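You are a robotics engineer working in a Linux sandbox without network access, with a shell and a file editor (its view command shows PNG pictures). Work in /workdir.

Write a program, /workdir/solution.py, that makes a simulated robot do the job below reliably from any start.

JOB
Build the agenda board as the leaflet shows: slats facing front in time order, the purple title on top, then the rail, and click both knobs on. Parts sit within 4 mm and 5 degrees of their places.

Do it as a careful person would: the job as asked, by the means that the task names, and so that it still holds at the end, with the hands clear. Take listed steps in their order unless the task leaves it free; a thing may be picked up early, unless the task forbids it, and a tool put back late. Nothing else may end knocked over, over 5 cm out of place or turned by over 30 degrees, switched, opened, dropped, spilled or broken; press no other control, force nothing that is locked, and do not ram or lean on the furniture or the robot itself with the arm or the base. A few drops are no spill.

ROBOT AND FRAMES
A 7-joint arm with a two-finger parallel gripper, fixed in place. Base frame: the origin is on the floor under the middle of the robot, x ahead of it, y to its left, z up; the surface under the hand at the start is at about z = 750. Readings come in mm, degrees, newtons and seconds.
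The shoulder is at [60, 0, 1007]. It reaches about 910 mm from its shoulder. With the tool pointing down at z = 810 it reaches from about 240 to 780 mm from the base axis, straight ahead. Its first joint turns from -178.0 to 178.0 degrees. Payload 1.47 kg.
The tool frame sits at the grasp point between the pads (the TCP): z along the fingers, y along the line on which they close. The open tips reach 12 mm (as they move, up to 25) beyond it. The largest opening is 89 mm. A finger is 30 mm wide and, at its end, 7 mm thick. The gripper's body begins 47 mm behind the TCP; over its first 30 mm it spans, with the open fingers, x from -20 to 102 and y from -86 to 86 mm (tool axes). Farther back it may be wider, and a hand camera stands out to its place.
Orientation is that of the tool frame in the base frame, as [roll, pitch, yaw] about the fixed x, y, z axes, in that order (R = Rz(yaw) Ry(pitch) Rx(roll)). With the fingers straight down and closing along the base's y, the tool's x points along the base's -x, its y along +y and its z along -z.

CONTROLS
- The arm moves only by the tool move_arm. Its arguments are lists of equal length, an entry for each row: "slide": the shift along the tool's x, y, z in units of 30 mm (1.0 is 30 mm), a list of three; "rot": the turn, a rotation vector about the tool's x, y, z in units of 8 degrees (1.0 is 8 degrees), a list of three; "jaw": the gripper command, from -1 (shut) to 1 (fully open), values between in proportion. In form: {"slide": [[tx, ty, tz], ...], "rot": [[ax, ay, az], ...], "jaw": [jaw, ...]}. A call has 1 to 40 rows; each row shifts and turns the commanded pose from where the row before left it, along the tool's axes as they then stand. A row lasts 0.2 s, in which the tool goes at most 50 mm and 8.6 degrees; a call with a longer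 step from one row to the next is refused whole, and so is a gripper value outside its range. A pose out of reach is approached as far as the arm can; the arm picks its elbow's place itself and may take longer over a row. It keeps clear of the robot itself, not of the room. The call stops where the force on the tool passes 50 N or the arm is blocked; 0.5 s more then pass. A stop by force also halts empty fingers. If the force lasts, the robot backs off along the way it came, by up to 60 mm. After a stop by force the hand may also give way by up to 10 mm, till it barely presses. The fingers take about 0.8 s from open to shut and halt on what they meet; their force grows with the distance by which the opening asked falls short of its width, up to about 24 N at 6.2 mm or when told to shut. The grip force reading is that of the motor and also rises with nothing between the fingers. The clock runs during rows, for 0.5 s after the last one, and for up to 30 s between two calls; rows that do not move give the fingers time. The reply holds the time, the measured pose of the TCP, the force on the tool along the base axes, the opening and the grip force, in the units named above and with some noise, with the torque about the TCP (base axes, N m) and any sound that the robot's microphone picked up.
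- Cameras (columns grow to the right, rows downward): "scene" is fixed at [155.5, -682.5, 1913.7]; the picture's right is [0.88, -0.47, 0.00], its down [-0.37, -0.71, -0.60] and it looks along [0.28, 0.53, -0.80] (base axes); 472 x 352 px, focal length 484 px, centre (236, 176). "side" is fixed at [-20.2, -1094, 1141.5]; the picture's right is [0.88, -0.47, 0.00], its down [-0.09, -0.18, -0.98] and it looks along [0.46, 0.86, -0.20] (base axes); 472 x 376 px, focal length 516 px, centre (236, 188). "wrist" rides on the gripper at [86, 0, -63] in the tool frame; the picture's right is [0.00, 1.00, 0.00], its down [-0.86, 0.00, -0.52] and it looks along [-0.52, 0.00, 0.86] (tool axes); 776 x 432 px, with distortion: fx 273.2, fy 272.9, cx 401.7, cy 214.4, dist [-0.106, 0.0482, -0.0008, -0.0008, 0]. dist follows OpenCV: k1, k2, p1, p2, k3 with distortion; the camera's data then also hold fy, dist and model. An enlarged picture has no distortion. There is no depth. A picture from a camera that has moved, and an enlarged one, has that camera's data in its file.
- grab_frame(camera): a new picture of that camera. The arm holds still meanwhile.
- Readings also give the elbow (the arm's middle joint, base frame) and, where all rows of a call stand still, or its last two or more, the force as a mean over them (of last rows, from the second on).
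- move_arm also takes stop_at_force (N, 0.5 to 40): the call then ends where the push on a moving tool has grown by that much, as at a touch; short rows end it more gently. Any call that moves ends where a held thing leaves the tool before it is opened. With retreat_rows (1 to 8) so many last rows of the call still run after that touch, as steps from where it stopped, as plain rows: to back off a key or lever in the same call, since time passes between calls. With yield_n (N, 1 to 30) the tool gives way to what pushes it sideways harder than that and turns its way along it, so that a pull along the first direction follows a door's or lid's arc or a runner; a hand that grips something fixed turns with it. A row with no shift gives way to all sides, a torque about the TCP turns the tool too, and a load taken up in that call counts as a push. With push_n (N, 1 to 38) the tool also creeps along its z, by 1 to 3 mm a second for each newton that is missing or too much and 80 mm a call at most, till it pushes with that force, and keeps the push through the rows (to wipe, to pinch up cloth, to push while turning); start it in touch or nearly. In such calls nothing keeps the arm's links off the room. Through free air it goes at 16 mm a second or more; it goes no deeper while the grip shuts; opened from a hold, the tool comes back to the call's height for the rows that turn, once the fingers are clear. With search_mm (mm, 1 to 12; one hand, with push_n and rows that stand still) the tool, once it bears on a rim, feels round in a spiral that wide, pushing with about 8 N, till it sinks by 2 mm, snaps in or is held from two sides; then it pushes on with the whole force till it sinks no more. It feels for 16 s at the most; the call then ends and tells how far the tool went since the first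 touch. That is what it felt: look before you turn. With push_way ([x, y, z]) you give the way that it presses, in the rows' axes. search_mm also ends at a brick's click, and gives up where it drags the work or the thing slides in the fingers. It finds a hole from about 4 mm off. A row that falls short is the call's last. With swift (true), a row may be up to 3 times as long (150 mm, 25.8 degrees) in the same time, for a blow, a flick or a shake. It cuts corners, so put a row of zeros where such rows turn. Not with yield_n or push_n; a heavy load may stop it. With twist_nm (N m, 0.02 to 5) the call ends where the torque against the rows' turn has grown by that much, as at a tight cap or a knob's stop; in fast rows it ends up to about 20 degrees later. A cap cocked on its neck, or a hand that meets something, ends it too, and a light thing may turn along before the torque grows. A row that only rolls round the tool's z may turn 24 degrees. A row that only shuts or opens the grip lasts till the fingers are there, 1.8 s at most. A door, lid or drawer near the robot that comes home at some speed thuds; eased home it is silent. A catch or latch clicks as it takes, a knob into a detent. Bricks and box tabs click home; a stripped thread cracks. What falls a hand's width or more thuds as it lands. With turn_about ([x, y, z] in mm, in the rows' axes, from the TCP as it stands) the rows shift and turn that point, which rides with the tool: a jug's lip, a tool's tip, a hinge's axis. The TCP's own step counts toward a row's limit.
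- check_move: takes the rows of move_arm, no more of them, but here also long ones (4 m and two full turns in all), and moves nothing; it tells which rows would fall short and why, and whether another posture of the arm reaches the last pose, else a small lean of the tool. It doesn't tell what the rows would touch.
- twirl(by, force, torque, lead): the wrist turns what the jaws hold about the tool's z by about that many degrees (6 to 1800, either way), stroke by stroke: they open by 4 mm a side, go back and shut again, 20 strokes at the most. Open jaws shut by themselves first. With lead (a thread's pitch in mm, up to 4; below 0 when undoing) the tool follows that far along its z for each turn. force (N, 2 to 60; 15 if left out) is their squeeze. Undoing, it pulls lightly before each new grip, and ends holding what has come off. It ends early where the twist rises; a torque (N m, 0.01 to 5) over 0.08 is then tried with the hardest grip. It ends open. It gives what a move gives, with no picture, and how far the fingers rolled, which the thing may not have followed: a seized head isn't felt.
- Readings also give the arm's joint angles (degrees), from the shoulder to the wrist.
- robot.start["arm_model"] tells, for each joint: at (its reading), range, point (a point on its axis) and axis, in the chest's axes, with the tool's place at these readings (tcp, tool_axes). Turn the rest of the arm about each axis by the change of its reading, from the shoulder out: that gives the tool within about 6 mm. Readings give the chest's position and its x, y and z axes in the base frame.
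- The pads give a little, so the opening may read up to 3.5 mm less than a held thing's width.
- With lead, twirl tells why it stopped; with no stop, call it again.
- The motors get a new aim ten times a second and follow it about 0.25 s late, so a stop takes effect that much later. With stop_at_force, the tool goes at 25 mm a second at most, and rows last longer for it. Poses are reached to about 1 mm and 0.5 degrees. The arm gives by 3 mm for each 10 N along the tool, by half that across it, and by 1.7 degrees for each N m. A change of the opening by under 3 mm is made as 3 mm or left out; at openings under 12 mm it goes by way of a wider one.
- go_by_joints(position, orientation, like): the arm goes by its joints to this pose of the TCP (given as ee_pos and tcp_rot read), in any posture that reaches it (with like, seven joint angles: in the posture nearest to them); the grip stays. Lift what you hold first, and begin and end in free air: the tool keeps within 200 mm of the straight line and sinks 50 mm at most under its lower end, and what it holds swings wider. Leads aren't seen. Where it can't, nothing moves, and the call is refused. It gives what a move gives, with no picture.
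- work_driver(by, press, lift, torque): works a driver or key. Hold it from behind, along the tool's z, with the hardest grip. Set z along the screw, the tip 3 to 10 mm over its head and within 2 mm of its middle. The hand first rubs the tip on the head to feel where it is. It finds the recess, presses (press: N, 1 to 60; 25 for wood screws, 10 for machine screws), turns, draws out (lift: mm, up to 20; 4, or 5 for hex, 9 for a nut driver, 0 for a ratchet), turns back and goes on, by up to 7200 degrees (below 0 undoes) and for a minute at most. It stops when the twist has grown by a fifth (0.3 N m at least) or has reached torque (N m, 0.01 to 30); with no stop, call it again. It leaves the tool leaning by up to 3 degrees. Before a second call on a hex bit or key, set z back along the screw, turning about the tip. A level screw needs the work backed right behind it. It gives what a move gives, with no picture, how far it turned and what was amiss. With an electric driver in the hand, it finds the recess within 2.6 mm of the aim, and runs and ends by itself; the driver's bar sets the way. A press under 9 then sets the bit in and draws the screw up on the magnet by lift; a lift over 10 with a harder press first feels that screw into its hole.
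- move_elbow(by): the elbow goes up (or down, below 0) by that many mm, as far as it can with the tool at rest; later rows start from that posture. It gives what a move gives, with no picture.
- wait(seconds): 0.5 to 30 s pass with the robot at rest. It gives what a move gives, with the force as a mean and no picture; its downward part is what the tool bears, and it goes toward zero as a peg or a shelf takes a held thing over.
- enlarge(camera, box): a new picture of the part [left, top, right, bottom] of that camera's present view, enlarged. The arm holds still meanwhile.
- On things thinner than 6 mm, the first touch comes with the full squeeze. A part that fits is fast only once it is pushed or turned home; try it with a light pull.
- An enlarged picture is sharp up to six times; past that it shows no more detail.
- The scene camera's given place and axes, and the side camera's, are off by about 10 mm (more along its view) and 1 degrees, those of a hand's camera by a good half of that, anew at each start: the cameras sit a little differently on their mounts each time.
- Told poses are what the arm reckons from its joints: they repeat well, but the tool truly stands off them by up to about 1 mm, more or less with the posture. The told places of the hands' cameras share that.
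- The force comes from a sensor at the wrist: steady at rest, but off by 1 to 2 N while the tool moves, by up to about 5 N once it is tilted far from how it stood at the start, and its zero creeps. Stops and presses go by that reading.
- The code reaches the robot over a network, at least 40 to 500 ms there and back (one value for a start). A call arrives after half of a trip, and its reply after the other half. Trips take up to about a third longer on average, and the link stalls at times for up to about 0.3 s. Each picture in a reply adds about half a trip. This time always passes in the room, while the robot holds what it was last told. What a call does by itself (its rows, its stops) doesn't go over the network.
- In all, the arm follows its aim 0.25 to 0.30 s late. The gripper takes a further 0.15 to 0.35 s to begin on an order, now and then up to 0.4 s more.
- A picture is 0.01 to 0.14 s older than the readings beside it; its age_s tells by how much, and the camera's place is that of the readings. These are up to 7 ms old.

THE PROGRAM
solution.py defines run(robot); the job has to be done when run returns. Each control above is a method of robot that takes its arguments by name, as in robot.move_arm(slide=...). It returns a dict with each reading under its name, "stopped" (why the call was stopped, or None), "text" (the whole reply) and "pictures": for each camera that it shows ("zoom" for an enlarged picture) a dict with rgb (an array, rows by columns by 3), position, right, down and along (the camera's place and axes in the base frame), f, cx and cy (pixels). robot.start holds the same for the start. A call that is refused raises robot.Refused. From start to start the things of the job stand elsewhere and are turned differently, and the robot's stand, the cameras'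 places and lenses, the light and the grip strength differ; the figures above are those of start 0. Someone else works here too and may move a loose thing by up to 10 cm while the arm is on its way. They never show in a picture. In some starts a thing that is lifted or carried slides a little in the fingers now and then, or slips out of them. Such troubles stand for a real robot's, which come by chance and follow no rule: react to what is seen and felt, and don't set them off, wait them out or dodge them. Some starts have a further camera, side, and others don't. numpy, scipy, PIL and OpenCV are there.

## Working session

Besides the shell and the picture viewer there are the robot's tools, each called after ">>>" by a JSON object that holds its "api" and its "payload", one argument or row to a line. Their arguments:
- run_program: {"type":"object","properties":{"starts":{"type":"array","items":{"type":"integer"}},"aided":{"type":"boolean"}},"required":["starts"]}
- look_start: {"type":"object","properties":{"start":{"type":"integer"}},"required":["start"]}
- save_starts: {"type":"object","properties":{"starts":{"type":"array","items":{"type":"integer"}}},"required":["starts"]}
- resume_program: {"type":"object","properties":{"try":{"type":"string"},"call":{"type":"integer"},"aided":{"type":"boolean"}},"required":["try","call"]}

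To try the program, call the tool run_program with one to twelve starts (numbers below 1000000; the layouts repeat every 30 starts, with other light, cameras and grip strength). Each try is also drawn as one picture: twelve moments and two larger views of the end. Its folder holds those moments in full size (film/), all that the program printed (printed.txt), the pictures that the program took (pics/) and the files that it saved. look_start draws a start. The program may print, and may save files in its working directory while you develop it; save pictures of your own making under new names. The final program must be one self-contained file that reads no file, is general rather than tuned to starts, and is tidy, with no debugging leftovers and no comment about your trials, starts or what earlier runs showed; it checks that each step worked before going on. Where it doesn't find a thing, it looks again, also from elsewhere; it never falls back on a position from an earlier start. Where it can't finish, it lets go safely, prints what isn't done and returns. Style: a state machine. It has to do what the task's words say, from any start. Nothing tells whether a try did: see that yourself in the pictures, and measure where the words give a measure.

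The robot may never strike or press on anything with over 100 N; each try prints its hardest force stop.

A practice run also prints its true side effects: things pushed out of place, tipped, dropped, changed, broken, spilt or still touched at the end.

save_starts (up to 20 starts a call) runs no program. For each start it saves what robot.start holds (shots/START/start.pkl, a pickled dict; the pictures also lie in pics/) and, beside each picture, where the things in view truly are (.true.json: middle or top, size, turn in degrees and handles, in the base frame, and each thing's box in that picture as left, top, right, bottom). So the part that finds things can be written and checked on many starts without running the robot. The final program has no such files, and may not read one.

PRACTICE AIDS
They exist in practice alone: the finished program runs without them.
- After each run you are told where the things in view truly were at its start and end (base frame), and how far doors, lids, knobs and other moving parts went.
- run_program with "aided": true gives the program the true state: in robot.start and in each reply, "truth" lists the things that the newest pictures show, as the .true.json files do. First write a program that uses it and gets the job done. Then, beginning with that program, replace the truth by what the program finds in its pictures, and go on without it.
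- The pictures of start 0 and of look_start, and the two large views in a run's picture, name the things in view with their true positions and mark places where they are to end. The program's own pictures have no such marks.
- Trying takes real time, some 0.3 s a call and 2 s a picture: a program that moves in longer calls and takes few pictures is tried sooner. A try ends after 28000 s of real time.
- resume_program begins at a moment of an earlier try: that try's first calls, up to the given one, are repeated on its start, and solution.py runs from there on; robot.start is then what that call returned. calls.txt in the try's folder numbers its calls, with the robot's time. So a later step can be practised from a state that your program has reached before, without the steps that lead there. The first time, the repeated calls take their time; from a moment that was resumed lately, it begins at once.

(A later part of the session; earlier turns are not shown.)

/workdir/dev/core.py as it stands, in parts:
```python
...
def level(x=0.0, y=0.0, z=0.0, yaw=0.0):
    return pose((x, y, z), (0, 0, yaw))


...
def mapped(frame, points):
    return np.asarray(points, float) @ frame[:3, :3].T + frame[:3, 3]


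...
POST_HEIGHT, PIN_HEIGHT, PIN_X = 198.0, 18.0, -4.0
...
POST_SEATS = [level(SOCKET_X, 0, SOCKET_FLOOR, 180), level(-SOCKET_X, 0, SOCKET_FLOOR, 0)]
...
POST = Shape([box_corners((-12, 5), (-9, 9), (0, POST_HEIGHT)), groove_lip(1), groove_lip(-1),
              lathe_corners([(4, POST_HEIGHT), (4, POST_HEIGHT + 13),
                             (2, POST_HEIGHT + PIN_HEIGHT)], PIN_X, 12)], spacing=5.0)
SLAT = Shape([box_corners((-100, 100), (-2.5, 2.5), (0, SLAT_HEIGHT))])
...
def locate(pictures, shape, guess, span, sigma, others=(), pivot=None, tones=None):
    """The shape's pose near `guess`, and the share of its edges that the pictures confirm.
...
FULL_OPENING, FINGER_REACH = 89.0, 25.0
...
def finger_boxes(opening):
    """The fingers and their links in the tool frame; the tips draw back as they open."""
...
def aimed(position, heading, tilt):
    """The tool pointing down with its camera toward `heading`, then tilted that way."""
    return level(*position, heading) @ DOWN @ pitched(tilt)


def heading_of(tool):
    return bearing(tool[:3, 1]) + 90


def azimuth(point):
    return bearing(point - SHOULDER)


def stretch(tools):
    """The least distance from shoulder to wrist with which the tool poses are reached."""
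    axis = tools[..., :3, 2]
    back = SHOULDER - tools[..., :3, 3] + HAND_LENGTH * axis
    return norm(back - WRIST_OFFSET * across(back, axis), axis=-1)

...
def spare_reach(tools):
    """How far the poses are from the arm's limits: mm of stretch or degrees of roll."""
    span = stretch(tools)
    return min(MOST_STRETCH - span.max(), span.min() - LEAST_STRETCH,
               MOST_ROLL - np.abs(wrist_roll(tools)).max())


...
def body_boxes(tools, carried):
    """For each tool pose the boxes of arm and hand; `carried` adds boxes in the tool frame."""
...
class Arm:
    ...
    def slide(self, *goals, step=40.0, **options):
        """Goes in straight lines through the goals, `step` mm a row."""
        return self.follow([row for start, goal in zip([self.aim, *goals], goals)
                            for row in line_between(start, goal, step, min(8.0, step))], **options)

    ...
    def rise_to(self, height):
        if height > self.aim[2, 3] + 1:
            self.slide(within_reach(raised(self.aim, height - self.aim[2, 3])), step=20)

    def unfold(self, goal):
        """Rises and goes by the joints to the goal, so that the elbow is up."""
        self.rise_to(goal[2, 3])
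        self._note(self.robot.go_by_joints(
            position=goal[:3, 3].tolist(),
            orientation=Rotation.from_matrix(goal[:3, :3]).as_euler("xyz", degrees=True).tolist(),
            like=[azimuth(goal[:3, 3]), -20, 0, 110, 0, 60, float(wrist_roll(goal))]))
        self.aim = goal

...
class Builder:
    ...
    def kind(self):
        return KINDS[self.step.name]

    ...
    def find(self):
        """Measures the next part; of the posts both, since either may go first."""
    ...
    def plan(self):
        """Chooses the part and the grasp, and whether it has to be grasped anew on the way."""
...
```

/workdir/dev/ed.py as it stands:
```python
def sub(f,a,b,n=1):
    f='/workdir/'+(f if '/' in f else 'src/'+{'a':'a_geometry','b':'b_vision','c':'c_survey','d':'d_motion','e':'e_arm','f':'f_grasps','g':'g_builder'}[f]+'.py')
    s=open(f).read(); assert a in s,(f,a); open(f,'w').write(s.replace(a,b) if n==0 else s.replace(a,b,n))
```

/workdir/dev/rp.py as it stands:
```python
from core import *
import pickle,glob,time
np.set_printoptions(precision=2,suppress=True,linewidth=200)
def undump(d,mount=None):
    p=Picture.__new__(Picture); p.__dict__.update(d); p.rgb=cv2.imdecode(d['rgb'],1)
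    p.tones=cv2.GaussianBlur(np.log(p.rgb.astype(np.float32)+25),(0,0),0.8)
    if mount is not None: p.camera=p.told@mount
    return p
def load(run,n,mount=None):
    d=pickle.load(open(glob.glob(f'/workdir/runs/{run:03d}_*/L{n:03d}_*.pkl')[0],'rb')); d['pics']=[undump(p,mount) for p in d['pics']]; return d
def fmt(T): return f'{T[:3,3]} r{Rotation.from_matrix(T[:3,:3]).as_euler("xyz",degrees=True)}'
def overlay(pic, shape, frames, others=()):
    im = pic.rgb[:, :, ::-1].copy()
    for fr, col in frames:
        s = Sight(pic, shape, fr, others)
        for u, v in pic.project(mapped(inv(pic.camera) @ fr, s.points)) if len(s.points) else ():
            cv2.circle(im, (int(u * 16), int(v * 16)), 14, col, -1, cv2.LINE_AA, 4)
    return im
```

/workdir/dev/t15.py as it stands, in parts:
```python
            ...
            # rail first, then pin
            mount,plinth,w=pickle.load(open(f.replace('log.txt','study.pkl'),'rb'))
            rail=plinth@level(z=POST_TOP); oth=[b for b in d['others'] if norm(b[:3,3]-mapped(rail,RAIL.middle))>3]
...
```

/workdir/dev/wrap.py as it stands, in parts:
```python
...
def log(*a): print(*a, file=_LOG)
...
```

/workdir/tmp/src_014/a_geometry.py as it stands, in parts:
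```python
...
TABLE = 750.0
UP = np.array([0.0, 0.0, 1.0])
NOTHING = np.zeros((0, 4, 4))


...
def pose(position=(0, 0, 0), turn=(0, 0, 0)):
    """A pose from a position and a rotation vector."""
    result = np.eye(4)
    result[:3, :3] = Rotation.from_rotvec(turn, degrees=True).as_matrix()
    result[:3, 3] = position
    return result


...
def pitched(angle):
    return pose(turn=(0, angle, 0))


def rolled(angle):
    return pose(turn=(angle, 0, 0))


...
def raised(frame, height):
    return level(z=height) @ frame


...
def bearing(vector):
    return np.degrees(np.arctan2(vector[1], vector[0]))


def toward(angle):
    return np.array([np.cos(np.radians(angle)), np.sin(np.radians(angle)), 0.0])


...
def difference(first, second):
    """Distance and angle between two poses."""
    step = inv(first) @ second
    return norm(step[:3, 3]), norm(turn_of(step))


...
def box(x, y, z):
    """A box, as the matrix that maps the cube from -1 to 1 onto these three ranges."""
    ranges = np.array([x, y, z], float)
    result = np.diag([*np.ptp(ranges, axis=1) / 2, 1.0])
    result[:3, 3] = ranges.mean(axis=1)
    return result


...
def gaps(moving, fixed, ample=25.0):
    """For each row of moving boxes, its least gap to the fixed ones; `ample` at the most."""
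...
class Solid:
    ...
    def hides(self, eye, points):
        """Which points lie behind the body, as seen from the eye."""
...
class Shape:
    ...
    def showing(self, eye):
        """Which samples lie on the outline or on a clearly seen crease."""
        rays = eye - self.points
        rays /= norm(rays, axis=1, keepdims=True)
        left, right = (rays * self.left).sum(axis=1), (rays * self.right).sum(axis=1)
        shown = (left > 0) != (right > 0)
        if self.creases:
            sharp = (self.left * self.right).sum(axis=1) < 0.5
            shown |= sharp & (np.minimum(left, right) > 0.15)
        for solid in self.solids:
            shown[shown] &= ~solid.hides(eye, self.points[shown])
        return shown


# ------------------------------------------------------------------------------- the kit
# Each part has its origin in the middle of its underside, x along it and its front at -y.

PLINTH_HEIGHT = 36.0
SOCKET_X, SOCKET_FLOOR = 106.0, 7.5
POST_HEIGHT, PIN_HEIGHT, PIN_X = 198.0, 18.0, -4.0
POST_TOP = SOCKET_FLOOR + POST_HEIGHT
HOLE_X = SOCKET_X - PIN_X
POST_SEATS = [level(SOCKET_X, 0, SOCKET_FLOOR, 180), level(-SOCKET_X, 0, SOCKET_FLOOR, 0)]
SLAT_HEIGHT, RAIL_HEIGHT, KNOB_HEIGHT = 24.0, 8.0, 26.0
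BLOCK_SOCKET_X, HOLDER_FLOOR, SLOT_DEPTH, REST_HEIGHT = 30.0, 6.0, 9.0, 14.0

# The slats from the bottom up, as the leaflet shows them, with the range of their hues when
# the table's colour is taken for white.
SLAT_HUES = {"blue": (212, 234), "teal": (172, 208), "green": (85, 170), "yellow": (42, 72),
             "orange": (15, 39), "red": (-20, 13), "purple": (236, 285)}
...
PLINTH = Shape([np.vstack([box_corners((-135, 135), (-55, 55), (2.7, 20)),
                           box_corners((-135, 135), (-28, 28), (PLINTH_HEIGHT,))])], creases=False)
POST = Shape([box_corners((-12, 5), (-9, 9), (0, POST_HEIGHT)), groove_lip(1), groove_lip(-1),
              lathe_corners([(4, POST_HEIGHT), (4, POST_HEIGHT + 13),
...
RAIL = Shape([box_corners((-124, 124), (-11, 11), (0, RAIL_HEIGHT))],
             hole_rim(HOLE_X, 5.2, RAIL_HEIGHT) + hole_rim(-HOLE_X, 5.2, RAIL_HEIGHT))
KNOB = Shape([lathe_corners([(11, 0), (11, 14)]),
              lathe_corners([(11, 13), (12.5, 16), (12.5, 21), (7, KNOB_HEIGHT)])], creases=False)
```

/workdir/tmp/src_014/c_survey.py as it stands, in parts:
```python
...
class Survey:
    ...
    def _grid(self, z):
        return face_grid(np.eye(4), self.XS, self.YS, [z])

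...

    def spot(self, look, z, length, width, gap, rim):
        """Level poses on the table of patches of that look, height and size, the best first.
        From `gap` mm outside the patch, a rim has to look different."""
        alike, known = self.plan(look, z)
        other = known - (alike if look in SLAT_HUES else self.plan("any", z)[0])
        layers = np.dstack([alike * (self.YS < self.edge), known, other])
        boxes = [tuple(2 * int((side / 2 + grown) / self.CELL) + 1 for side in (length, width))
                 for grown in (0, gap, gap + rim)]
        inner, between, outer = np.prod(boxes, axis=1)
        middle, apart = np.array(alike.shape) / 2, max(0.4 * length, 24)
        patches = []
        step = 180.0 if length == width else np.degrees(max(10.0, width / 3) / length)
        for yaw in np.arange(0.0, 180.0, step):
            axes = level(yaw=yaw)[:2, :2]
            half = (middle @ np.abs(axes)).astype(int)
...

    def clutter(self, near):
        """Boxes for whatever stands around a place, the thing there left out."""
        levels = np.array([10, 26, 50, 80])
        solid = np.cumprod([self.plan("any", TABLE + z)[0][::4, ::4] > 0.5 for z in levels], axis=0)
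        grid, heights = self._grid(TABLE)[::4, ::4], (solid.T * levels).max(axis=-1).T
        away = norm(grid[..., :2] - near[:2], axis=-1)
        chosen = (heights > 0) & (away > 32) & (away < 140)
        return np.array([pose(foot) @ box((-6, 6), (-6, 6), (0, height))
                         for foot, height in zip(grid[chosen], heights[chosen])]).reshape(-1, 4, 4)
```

View /workdir/tmp/a.png

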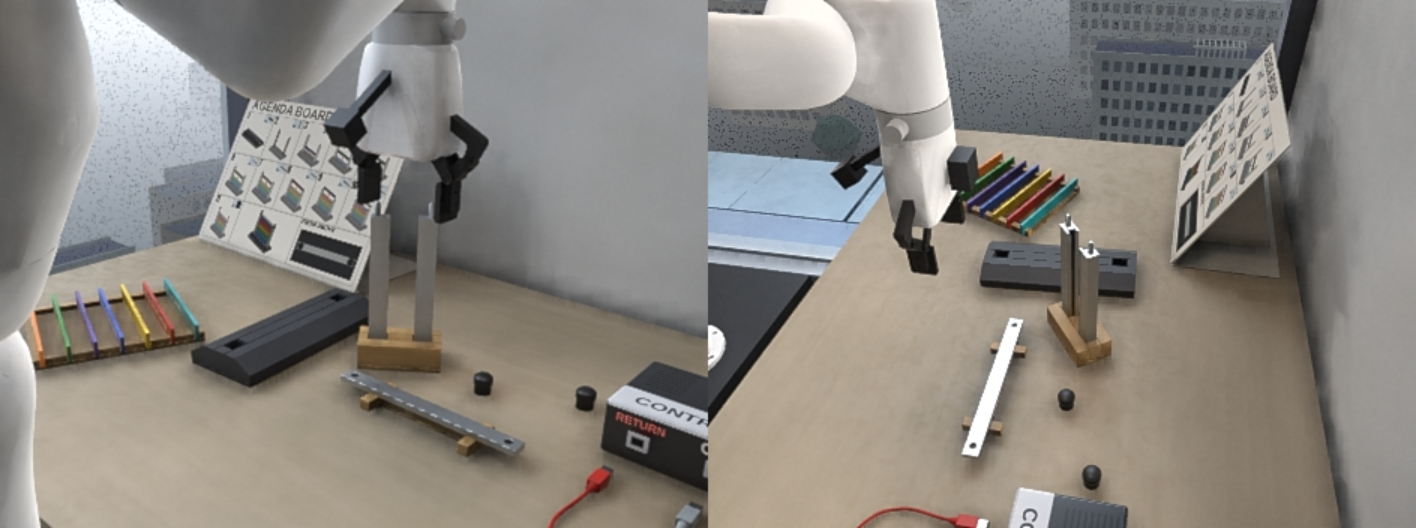

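```bash
cd /workdir/dev; cat > t20.py <<'E'
from rp import *
import re,sys
for f in sorted(glob.glob('/workdir/runs/01[57]_*/log.txt')):
    txt=open(f).read(); i=txt.find('== CHECK purple')
    if i<0: continue
    n=re.search(r'(L\d+_SLAT)',txt[i:])[1]; d=pickle.load(open(f.replace('log.txt',n+'.pkl'),'rb')); pic=undump(d['pics'][0])
    plinth=pickle.load(open(f.replace('log.txt','study.pkl'),'rb'))[1]
    offs=[];sups=[]
    for seat in POST_SEATS:
        post=plinth@seat; top=post@level(z=POST_HEIGHT)
        others=np.concatenate([plinth@level(z=36+24*k)@SLAT.boxes for k in range(7)])
        at,sup=locate([pic],POST,post,(4,4,0,0,0,0),(3,3,0.01,0.1,0.1,0.5),others,top)
        offs.append((inv(plinth)[:3,:3]@(mapped(at,(0,0,POST_HEIGHT))-top[:3,3]))[:2]); sups.append(round(sup,2))
    tr=[np.array(eval(m[0])) for m in re.findall(r'truth grooved post \((.*)\) (\S+) (\S+)',txt[:txt.find('== FIND rail')])]
    t=[]
    for seat in POST_SEATS:
        c=[x for x in tr if norm(x[:2]-(plinth@seat)[:2,3])<8]
        if c: t.append(mapped(inv(plinth),c[-1])[:2]-seat[:2,3])
    j=txt.find('== INSERT rail'); m=re.search(r'_POST sup \S+ d \[(.*?)\]',txt[j:])
    print(f.split('/')[-2],sups,offs[0],offs[1],'spread',offs[0]-offs[1],'truth2x',2*(t[0]-t[1]) if len(t)==2 else '', 'align',m and m[1])
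E
timeout 500 python3 t20.py; python3 - <<'E'
import re,glob,numpy as np
o={}
for f in glob.glob('/workdir/runs/01[57]_*/log.txt'):
    st=''
    for l in open(f):
        if l.startswith('=='): st=l.split()[1]
        m=re.match(r'  L\d+_(\w+) sup ([\d.]+) d \[(.*?)\] r \[(.*?)\]',l)
        if m and st=='CHECK':
            d=np.array(m[3].split(),float); r=np.array(m[4].split(),float)
            o.setdefault(m[1],[]).append((float(m[2]),np.hypot(d[0],abs(d[1])+abs(r[2])*{'SLAT':1.75,'RAIL':2.16,'POST':.2,'KNOB':0}[m[1]])))
for k,v in o.items():
    v=np.array(v); print(k,len(v),'sup',np.sort(v[:,0])[:6],'disp',np.sort(v[:,1])[-8:].round(1))
E
```

```text
015_start31 [np.float64(0.7), np.float64(0.69)] [-1.33 -1.  ] [-0.58 -0.48] spread [-0.75 -0.51] truth2x [ 1.36 -0.14] align  0.08 -0.58  0.37
015_start33 [np.float64(0.76), np.float64(0.75)] [-0.7  -0.37] [ 0.01 -0.28] spread [-0.71 -0.09] truth2x [-0.6  -0.45] align -0.62  0.01  0.26
015_start40 [np.float64(0.45), np.float64(0.83)] [-0.73  0.36] [ 0.01 -0.  ] spread [-0.75  0.36] truth2x [0.47 0.21] align -0.6   0.11 -0.28
015_start46 [np.float64(0.56), np.float64(0.83)] [0.56 1.16] [ 0.47 -0.73] spread [0.09 1.89] truth2x [ 1.06 -0.98] align -0.27  0.61 -0.1 
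015_start52 [np.float64(0.37), np.float64(0.71)] [ 0.01 -0.54] [0.65 0.29] spread [-0.64 -0.83] truth2x [ 0.26 -0.06] align  1.08 -0.57  0.34
015_start53 [np.float64(0.8), np.float64(0.94)] [-0.39  0.39] [0.24 0.74] spread [-0.64 -0.34] truth2x [ 0.35 -1.32] align -1.72 -0.55 -0.05
015_start54 [np.float64(0.81), np.float64(0.89)] [0.53 0.54] [-1.55  0.18] spread [2.08 0.36] truth2x [1.7  0.23] align -0.61  1.76  0.77
015_start55 [np.float64(0.72), np.float64(0.99)] [-0.58  0.56] [-0.11  0.51] spread [-0.47  0.04] truth2x [1.77 4.32] align  0.04 -0.86  0.54
015_start56 [np.float64(0.83), np.float64(0.7)] [-0.78 -0.47] [-0.4  -0.62] spread [-0.38  0.15] truth2x [3.95 0.64] align  0.22 -0.91  0.51
015_start57 [np.float64(0.56), np.float64(0.74)] [-0.06  0.18] [0.71 0.81] spread [-0.77 -0.63] truth2x [ 1.14 -3.69] align 0.96 0.82 0.4 
015_start58 [np.float64(0.72), np.float64(0.64)] [-0.18 -0.44] [ 0.72 -0.29] spread [-0.91 -0.14] truth2x [0.   0.06] align -0.27 -0.4   0.35
017_start60 [np.float64(0.73), np.float64(0.75)] [-0.36 -0.84] [ 0.37 -0.54] spread [-0.72 -0.3 ] truth2x  align -0.23 -0.41  0.17
017_start61 [np.float64(0.72), np.float64(0.71)] [-0.32 -0.11] [ 1.05 -0.17] spread [-1.37  0.06] truth2x  align -0.18 -0.51  0.17
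017_start62 [np.float64(0.78), np.float64(0.74)] [-0.43  0.56] [-0.01  0.51] spread [-0.42  0.05] truth2x  align  0.07 -0.67 -0.28
017_start63 [np.float64(0.63), np.float64(0.71)] [-2.65 -1.49] [-0.18 -1.14] spread [-2.47 -0.34] truth2x  align -0.93  0.4  -0.45
017_start64 [np.float64(0.73), np.float64(0.58)] [-0.23  0.58] [-2.78  1.53] spread [ 2.54 -0.95] truth2x  align  1.79 -0.11  0.2 
017_start65 [np.float64(0.76), np.float64(0.99)] [-0.49  0.66] [0.3 0.8] spread [-0.79 -0.14] truth2x  align -1.09  0.23 -0.33
017_start66 [np.float64(0.78), np.float64(0.81)] [-0.07 -0.09] [ 0.6  -0.46] spread [-0.68  0.37] truth2x  align -0.61  0.07  0.15
017_start77 [np.float64(0.81), np.float64(0.7)] [-0.25 -0.25] [ 0.39 -0.25] spread [-0.64  0.01] truth2x  align -0.36  0.04  0.08
017_start78 [np.float64(0.72), np.float64(0.74)] [-0.44 -0.22] [-0.01 -0.19] spread [-0.43 -0.03] truth2x  align -0.38  0.14 -0.14
017_start80 [np.float64(0.84), np.float64(0.91)] [-0.82  0.22] [ 0.27 -0.03] spread [-1.09  0.24] truth2x  align -0.35  1.21  0.09
017_start84 [np.float64(0.86), np.float64(0.92)] [-0.54  1.3 ] [-0.43  1.04] spread [-0.11  0.26] truth2x  align 0.25 0.99 0.14
POST 47 sup [0.83 0.84 0.84 0.84 0.84 0.85] disp [0.8 0.8 0.9 1.  1.1 1.1 1.2 1.3]
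SLAT 155 sup [0.68 0.68 0.68 0.72 0.74 0.76] disp [1.7 1.8 1.8 1.8 1.8 1.9 2.2 3.6]
RAIL 22 sup [0.62 0.73 0.78 0.82 0.84 0.86] disp [1.4 1.4 1.5 1.6 1.7 2.2 2.9 7.2]
KNOB 42 sup [0.76 0.78 0.81 0.82 0.82 0.83] disp [1.5 1.5 1.6 1.7 1.7 2.1 2.1 4.7]
```

```bash
cd /workdir; mkdir -p tmp/src_017; cp src/*.py tmp/src_017/; cd dev; cat > /tmp/e1.py <<'E'
from ed import sub
# geometry
sub('a','''UP = np.array([0.0, 0.0, 1.0])
''','''UP = np.array([0.0, 0.0, 1.0])
UPRIGHT = np.eye(4)
''')
sub('a','''            shown[shown] &= ~solid.hides(eye, self.points[shown])
        return shown
''','''            shown[shown] &= ~solid.hides(eye, self.points[shown])
        return shown

    def stance(self, attitude):
        """The pose in which the shape lies on the ground in that attitude, over the origin."""
        x, y, _ = mapped(attitude, self.middle)
        return level(-x, -y, -mapped(attitude, self.corners)[:, 2].min()) @ attitude

    def centre(self, at):
        """The level pose in the middle of the shape at `at`, x along its longest level extent."""
        extents = at[:2, :3] * (self.high - self.low)
        return level(*mapped(at, self.middle), bearing(extents[:, norm(extents, axis=0).argmax()]))

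    def heights(self, at):
        """The lowest and the highest level of the shape at `at`."""
        levels = mapped(at, self.corners)[:, 2]
        return levels.min(), levels.max()
''')
sub('a','''creases=False)
''','''creases=False)
''')
s=open('/workdir/src/a_geometry.py').read()
s+='''
FLAT_SLATS = [SLAT.stance(rolled(angle)) for angle in (90, -90)]
UPENDED_SLAT = SLAT.stance(rolled(180))
LYING_POSTS = [POST.stance(pitched(90) @ level(yaw=angle)) for angle in (0, 90, 180, 270)]
LYING_KNOB = KNOB.stance(pitched(90))
'''
open('/workdir/src/a_geometry.py','w').write(s)

# survey
sub('c','''    def spot(self, look, z, length, width, gap, rim):
        """Level poses on the table of patches of that look, height and size, the best first.
        From `gap` mm outside the patch, a rim has to look different."""
        alike, known = self.plan(look, z)
        other = known - (alike if look in SLAT_HUES else self.plan("any", z)[0])
        layers = np.dstack([alike * (self.YS < self.edge), known, other])
''','''    def spot(self, look, z, length, width, gap, rim, near=None):
        """Level poses on the table of patches of that look, height and size, the best first.
        From `gap` mm outside the patch, a rim has to look different. Patches count the more,
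        the closer they are to the pose `near`."""
        alike, known = self.plan(look, z)
        other = known - (alike if look in SLAT_HUES else self.plan("any", z)[0])
        away = 0.0 if near is None else norm(self._grid(z)[..., :2] - near[:2, 3], axis=-1)
        likely = np.float32((self.YS < self.edge) / (1 + (away / 300) ** 2))
        layers = np.dstack([alike * likely, known, other])
''')
s=open('/workdir/src/c_survey.py').read()
i=s.index('    def clutter(self, near):')
s=s[:i]+'''    def clutter(self, points):
        """Boxes for whatever stands around the points of a part, the part itself left out."""
        levels = np.array([10, 24, 40, 60, 80])
        solid = np.cumprod([self.plan("any", TABLE + z)[0][::3, ::3] > 0.5 for z in levels], axis=0)
        grid, heights = self._grid(TABLE)[::3, ::3], (solid.T * levels).max(axis=-1).T
        away = norm(grid[:, :, None, :2] - points[:, :2], axis=-1).min(axis=-1)
        chosen = (heights > 0) & (away > 16) & (away < 130)
        return np.array([pose(foot) @ box((-4, 4), (-4, 4), (0, height))
                         for foot, height in zip(grid[chosen], heights[chosen])]).reshape(-1, 4, 4)
'''
open('/workdir/src/c_survey.py','w').write(s)

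# motion
sub('d','''def heading_of(tool):
    return bearing(tool[:3, 1]) + 90
''','''def heading_of(tool):
    return bearing((tool[0, 0] - tool[1, 1], tool[1, 0] + tool[0, 1]))


def on_its_side(tool):
    """Whether one finger is above the other."""
    return abs(tool[2, 1]) > 0.7


def withdrawn(tool, distance):
    """The tool drawn off a part: upward, unless a finger is under the part."""
    return tool @ level(z=-1.3 * distance) if on_its_side(tool) else raised(tool, distance)
''')

# arm
sub('e','''    def unfold(self, goal):''','''    def leave(self, height):
        """Takes the open fingers off a part and up to that height."""
        if on_its_side(self.aim):
            self.slide(withdrawn(self.aim, 35), step=10)
        self.rise_to(height)

    def unfold(self, goal):''')
E
python3 /tmp/e1.py
cat > ../src/f_grasps.py <<'E'


# -------------------------------------------------------------------------------- grasps

REGRASP_COST = 5.0


@dataclass(eq=False)
class Grasp:
    frame: np.ndarray       # the tool's pose in the part's frame
    stance: np.ndarray      # the part's pose in which the grasp comes from above
    tilt: float             # the tool's tilt from straight down in that stance
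    width: float            # the part's width between the fingers
    opening: float          # the opening with which the fingers come and go
    hover: float            # the rise of the tool at which the fingers are clear of the part
    cost: float
    feel: float = 0.0       # how much deeper the fingers go unless they touch the ground
    lean: float = 0.0       # the angle by which the closing fingers tip the part in its holder

    def tipped(self, at):
        """The pose that the part at `at` takes when the fingers have closed on it."""
        return at @ pose((0, 0, SLOT_DEPTH), (self.lean, 0, 0)) @ level(z=-SLOT_DEPTH)

    def suits(self, at):
        return (at @ inv(self.stance))[2, 2] > 0.7 or on_its_side(at @ self.frame)


def grasp(shape, heading, tilt, offset, lowest, width, play, cost, stance=UPRIGHT, **details):
    """A grasp `offset` mm toward the camera, with the fingers' lowest corner at height `lowest`
    and an opening that is by `play` wider than the part."""
    depth = FINGER_REACH * np.cos(np.radians(tilt)) + 15 * abs(np.sin(np.radians(tilt)))
    frame = inv(stance) @ aimed(offset * toward(heading) + (lowest + depth) * UP, heading, tilt)
    hover = shape.heights(stance)[1] - lowest + 9
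    return Grasp(frame, stance, tilt, width, width + play, hover, cost, **details)


def slat_grasps(styles):
    """Grasps from either end. A slat has play in its slot, so a far one can be taken leaning."""
    return [grasp(SLAT, heading, tilt, offset, 3 + abs(lean) / 4, 5, 13 + abs(lean) / 4,
                  cost + (lean / 6) ** 2, lean=lean)
            for heading in (0, 180) for tilt, offset, cost in styles
            for lean in (0, 4, -4, 8, -8, 12, -12, 16, -16, 19, -19)]


def fallen_slat_grasps():
    """Grasps in which a slat is laid on the posts' tops, where the fingers get at its faces."""
    by_edges = [grasp(SLAT, heading, tilt, offset, 4, 24, play, 2 * REGRASP_COST + cost + abs(offset) / 30,
                      stance, feel=8)
                for stance in FLAT_SLATS for heading in (0, 180) for offset in (0, 45, -45)
                for tilt, play, cost in ((0, 12, 0.5), (15, 12, 0), (30, 12, 1), (15, 7, 1))]
    return by_edges + [grasp(SLAT, heading, tilt, 8, 3, 5, 13, 2 * REGRASP_COST, UPENDED_SLAT)
                       for heading in (0, 180) for tilt in (10, 20, 35)]


def lying_grasps(shape, stance, width, righting, offset):
    """Grasps in which a part that lies with its top toward x can be stood up, tilted as in
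    `righting`, and grasps that only serve to lay it down the better way round."""
    return ([grasp(shape, 0, tilt, offset, 1.5, width, 14, REGRASP_COST + k / 2, stance)
             for k, tilt in enumerate(righting)]
            + [grasp(shape, heading, tilt, 0, 2, width, 14, 2 * REGRASP_COST + tilt / 30, stance)
               for heading in (0, 180) for tilt in (5, 20, 35)])


@dataclass(eq=False)
class Kind:
    shape: Shape
    grasps: list            # the grasps in which the part can be put into its place
    fetching: list          # those that only serve to bring it to where it is grasped anew
    stances: list           # how it may lie after a fall, each with the span to be searched
    symmetries: tuple       # the turns about its upright axis under which it stays the same
    lift: float             # the rise that takes it clear of where it lay
    peek: tuple             # the shift (toward the camera, across, up) that bares its place
    play: tuple             # how far it may move between the pads: forward, down and tipping
    doubt: tuple            # how far a lead may be off: along, across and in its turn
    proof: float            # the support with which a picture has to confirm it


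POSTS = Kind(
    POST,
    grasps=[grasp(POST, heading, tilt, 0, POST_HEIGHT - 38, width, 16, cost)
            for heading, width in ((0, 18), (90, 24), (180, 18), (270, 24))
            for tilt, cost in ((0, 0.5), (10, 0), (20, 0), (28, 0.5), (35, 1.5))],
    fetching=[grip for stance, width in zip(LYING_POSTS, (18, 24, 18, 24))
              for grip in lying_grasps(POST, stance, width, (-15, 0, -30), -8)],
    stances=[*[(level(yaw=yaw), (30, 30, 6, 0, 0, 45)) for yaw in (0, 90, 180, 270)],
             *[(level(yaw=yaw) @ stance, (40, 18, 14, 12, 10, 7))
               for stance in LYING_POSTS for yaw in (0, 180)]],
    symmetries=(0,), lift=39, peek=(-40, 0, 16), play=(10, 22, 12), doubt=(30, 30, 24), proof=0.62)
SLATS = Kind(
    SLAT,
    grasps=slat_grasps([(20, 8, 0), (25, 18, 1), (16, 2, 1.5)]),
    fetching=slat_grasps([(8, 0, 0.5), (30, 0, 0.3), (40, 0, 0.8), (30, -40, 1.2)]) + fallen_slat_grasps(),
    stances=[(SLAT.stance(rolled(angle)), (35, 22, 19, 22, 9, 7)) for angle in (0, 45, 90, 135)],
    symmetries=(0,), lift=34, peek=(0, 0, 0), play=(0, 22, 0), doubt=(50, 15, 7), proof=0.45)
RAILS = Kind(
    RAIL,
    grasps=[*[grasp(RAIL, 0, tilt, offset, -10, 22, 18, cost)
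              for tilt, offset, cost in ((20, 30, 0), (30, 30, 1), (10, 42, 2))],
            *[grasp(RAIL, 0, tilt, offset, 3, 22, 14, cost, feel=5)
              for tilt, offset, cost in ((30, 12, 8), (20, 26, 8.5))]],
    fetching=[],
    stances=[(UPRIGHT, (30, 20, 15, 10, 7, 7))],
    symmetries=(0, 180), lift=32, peek=(0, 28, 0), play=(10, 14, 12), doubt=(25, 20, 7), proof=0.45)
KNOBS = Kind(
    KNOB,
    grasps=[grasp(KNOB, 0, tilt, 0, 2.5, 25, 17, cost)
            for tilt, cost in ((10, 0.5), (20, 0), (30, 1), (38, 3))],
    fetching=[*[grasp(KNOB, 0, tilt, -tilt / 4, 10, 25, 8, 0) for tilt in (0, 15, 30, 45, 55)],
              *lying_grasps(KNOB, LYING_KNOB, 25, (-30, -25), 12),
              *[grasp(KNOB, heading, tilt, 0, 2, KNOB_HEIGHT, 14, 2 * REGRASP_COST + 2, LYING_KNOB)
                for heading in (90, 270) for tilt in (20, 35)]],
    stances=[(UPRIGHT, (22, 22, 2, 0, 0, 0)),
             *[(level(yaw=yaw) @ LYING_KNOB, (22, 22, 2, 0, 0, 15)) for yaw in range(0, 360, 30)]],
    symmetries=tuple(range(0, 360, 15)), lift=45, peek=(-28, 0, 0), play=(0, 14, 0), doubt=(22, 22, 0),
    proof=0.55)
KINDS = {"post": POSTS, "rail": RAILS, "knob": KNOBS, **dict.fromkeys(SLAT_HUES, SLATS)}


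def strain(tools, opening, obstacles, clutter=NOTHING):
    """A cost for tool poses near the arm's limits or near obstacles; infinite if impossible.
    Clutter is known only roughly, so it rules nothing out."""
    spare = spare_reach(tools)
    if spare < 0 or tools[0, 2, 2] > 0.1:
        return np.inf
    body = body_boxes(tools, finger_boxes(opening))
    gap = gaps(body, obstacles).min()
    if gap < 2.5:
        return np.inf
    outstretched = max(0.0, tools[0, :3, 2] @ toward(azimuth(tools[0, :3, 3])) - 0.75)
    squeeze = 12 - gaps(body, clutter, 12.0).min()
    return 30 / (spare + 6) + 20 * outstretched + 8 / gap + squeeze * (0.1 + 0.04 * squeeze)


def easiest(kind, grip, at, rise, obstacles, clutter=NOTHING, failures=NOTHING):
    """Of the poses that are the same to the part as `at`, the one at which the arm has the least
    strain in that grasp, from there to `rise` away; and that strain. Tool poses near those of
    earlier failures count as strained."""
    def cost(frame):
        if not grip.suits(frame):
            return np.inf
        tool = frame @ grip.frame
        distances = np.linspace(0, max(rise, grip.hover), 2 + int(rise / 50))
        return (strain(np.array([withdrawn(tool, distance) for distance in distances]),
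                       grip.opening, obstacles, clutter)
                + sum(8 * np.exp(-sum(difference(tool, failure)) / 30) for failure in failures))

    poses = [at @ level(yaw=turn) for turn in kind.symmetries]
    costs = [cost(frame) for frame in poses]
    return poses[np.argmin(costs)], min(costs)
E
```

```text
Traceback (most recent call last):
  File "/tmp/e1.py", line 1, in <module>
    from ed import sub
ModuleNotFoundError: No module named 'ed'
```

```bash
cd /workdir; ls; wc -l src/*.py; cat dev/build.sh; cat /tmp/e1.py
```

```text
dev
pics
runs
shots
solution.py
src
start0
tmp
  254 src/a_geometry.py
  266 src/b_vision.py
  114 src/c_survey.py
  155 src/d_motion.py
  126 src/e_arm.py
  149 src/f_grasps.py
  606 src/g_builder.py
 1670 total
#!/bin/bash
cd /workdir; cat src/*.py > dev/core.py
if [ "$1" = final ]; then cp dev/core.py solution.py; elif [ "$1" != core ]; then (cat dev/core.py dev/wrap.py; for f in "$@"; do cat dev/$f.py; done) > solution.py; fi
from ed import sub
# geometry
sub('a','''UP = np.array([0.0, 0.0, 1.0])
''','''UP = np.array([0.0, 0.0, 1.0])
UPRIGHT = np.eye(4)
''')
sub('a','''            shown[shown] &= ~solid.hides(eye, self.points[shown])
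        return shown
''','''            shown[shown] &= ~solid.hides(eye, self.points[shown])
        return shown

    def stance(self, attitude):
        """The pose in which the shape lies on the ground in that attitude, over the origin."""
        x, y, _ = mapped(attitude, self.middle)
        return level(-x, -y, -mapped(attitude, self.corners)[:, 2].min()) @ attitude

    def centre(self, at):
        """The level pose in the middle of the shape at `at`, x along its longest level extent."""
        extents = at[:2, :3] * (self.high - self.low)
        return level(*mapped(at, self.middle), bearing(extents[:, norm(extents, axis=0).argmax()]))

    def heights(self, at):
        """The lowest and the highest level of the shape at `at`."""
        levels = mapped(at, self.corners)[:, 2]
        return levels.min(), levels.max()
''')
sub('a','''creases=False)
''','''creases=False)
''')
s=open('/workdir/src/a_geometry.py').read()
s+='''
FLAT_SLATS = [SLAT.stance(rolled(angle)) for angle in (90, -90)]
UPENDED_SLAT = SLAT.stance(rolled(180))
LYING_POSTS = [POST.stance(pitched(90) @ level(yaw=angle)) for angle in (0, 90, 180, 270)]
LYING_KNOB = KNOB.stance(pitched(90))
'''
open('/workdir/src/a_geometry.py','w').write(s)

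# survey
sub('c','''    def spot(self, look, z, length, width, gap, rim):
        """Level poses on the table of patches of that look, height and size, the best first.
        From `gap` mm outside the patch, a rim has to look different."""
        alike, known = self.plan(look, z)
        other = known - (alike if look in SLAT_HUES else self.plan("any", z)[0])
        layers = np.dstack([alike * (self.YS < self.edge), known, other])
''','''    def spot(self, look, z, length, width, gap, rim, near=None):
        """Level poses on the table of patches of that look, height and size, the best first.
        From `gap` mm outside the patch, a rim has to look different. Patches count the more,
        the closer they are to the pose `near`."""
        alike, known = self.plan(look, z)
        other = known - (alike if look in SLAT_HUES else self.plan("any", z)[0])
        away = 0.0 if near is None else norm(self._grid(z)[..., :2] - near[:2, 3], axis=-1)
        likely = np.float32((self.YS < self.edge) / (1 + (away / 300) ** 2))
        layers = np.dstack([alike * likely, known, other])
''')
s=open('/workdir/src/c_survey.py').read()
i=s.index('    def clutter(self, near):')
s=s[:i]+'''    def clutter(self, points):
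        """Boxes for whatever stands around the points of a part, the part itself left out."""
        levels = np.array([10, 24, 40, 60, 80])
        solid = np.cumprod([self.plan("any", TABLE + z)[0][::3, ::3] > 0.5 for z in levels], axis=0)
        grid, heights = self._grid(TABLE)[::3, ::3], (solid.T * levels).max(axis=-1).T
        away = norm(grid[:, :, None, :2] - points[:, :2], axis=-1).min(axis=-1)
        chosen = (heights > 0) & (away > 16) & (away < 130)
        return np.array([pose(foot) @ box((-4, 4), (-4, 4), (0, height))
                         for foot, height in zip(grid[chosen], heights[chosen])]).reshape(-1, 4, 4)
'''
open('/workdir/src/c_survey.py','w').write(s)

# motion
sub('d','''def heading_of(tool):
    return bearing(tool[:3, 1]) + 90
''','''def heading_of(tool):
    return bearing((tool[0, 0] - tool[1, 1], tool[1, 0] + tool[0, 1]))


def on_its_side(tool):
    """Whether one finger is above the other."""
    return abs(tool[2, 1]) > 0.7


def withdrawn(tool, distance):
    """The tool drawn off a part: upward, unless a finger is under the part."""
    return tool @ level(z=-1.3 * distance) if on_its_side(tool) else raised(tool, distance)
''')

# arm
sub('e','''    def unfold(self, goal):''','''    def leave(self, height):
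        """Takes the open fingers off a part and up to that height."""
        if on_its_side(self.aim):
            self.slide(withdrawn(self.aim, 35), step=10)
        self.rise_to(height)

    def unfold(self, goal):''')
```

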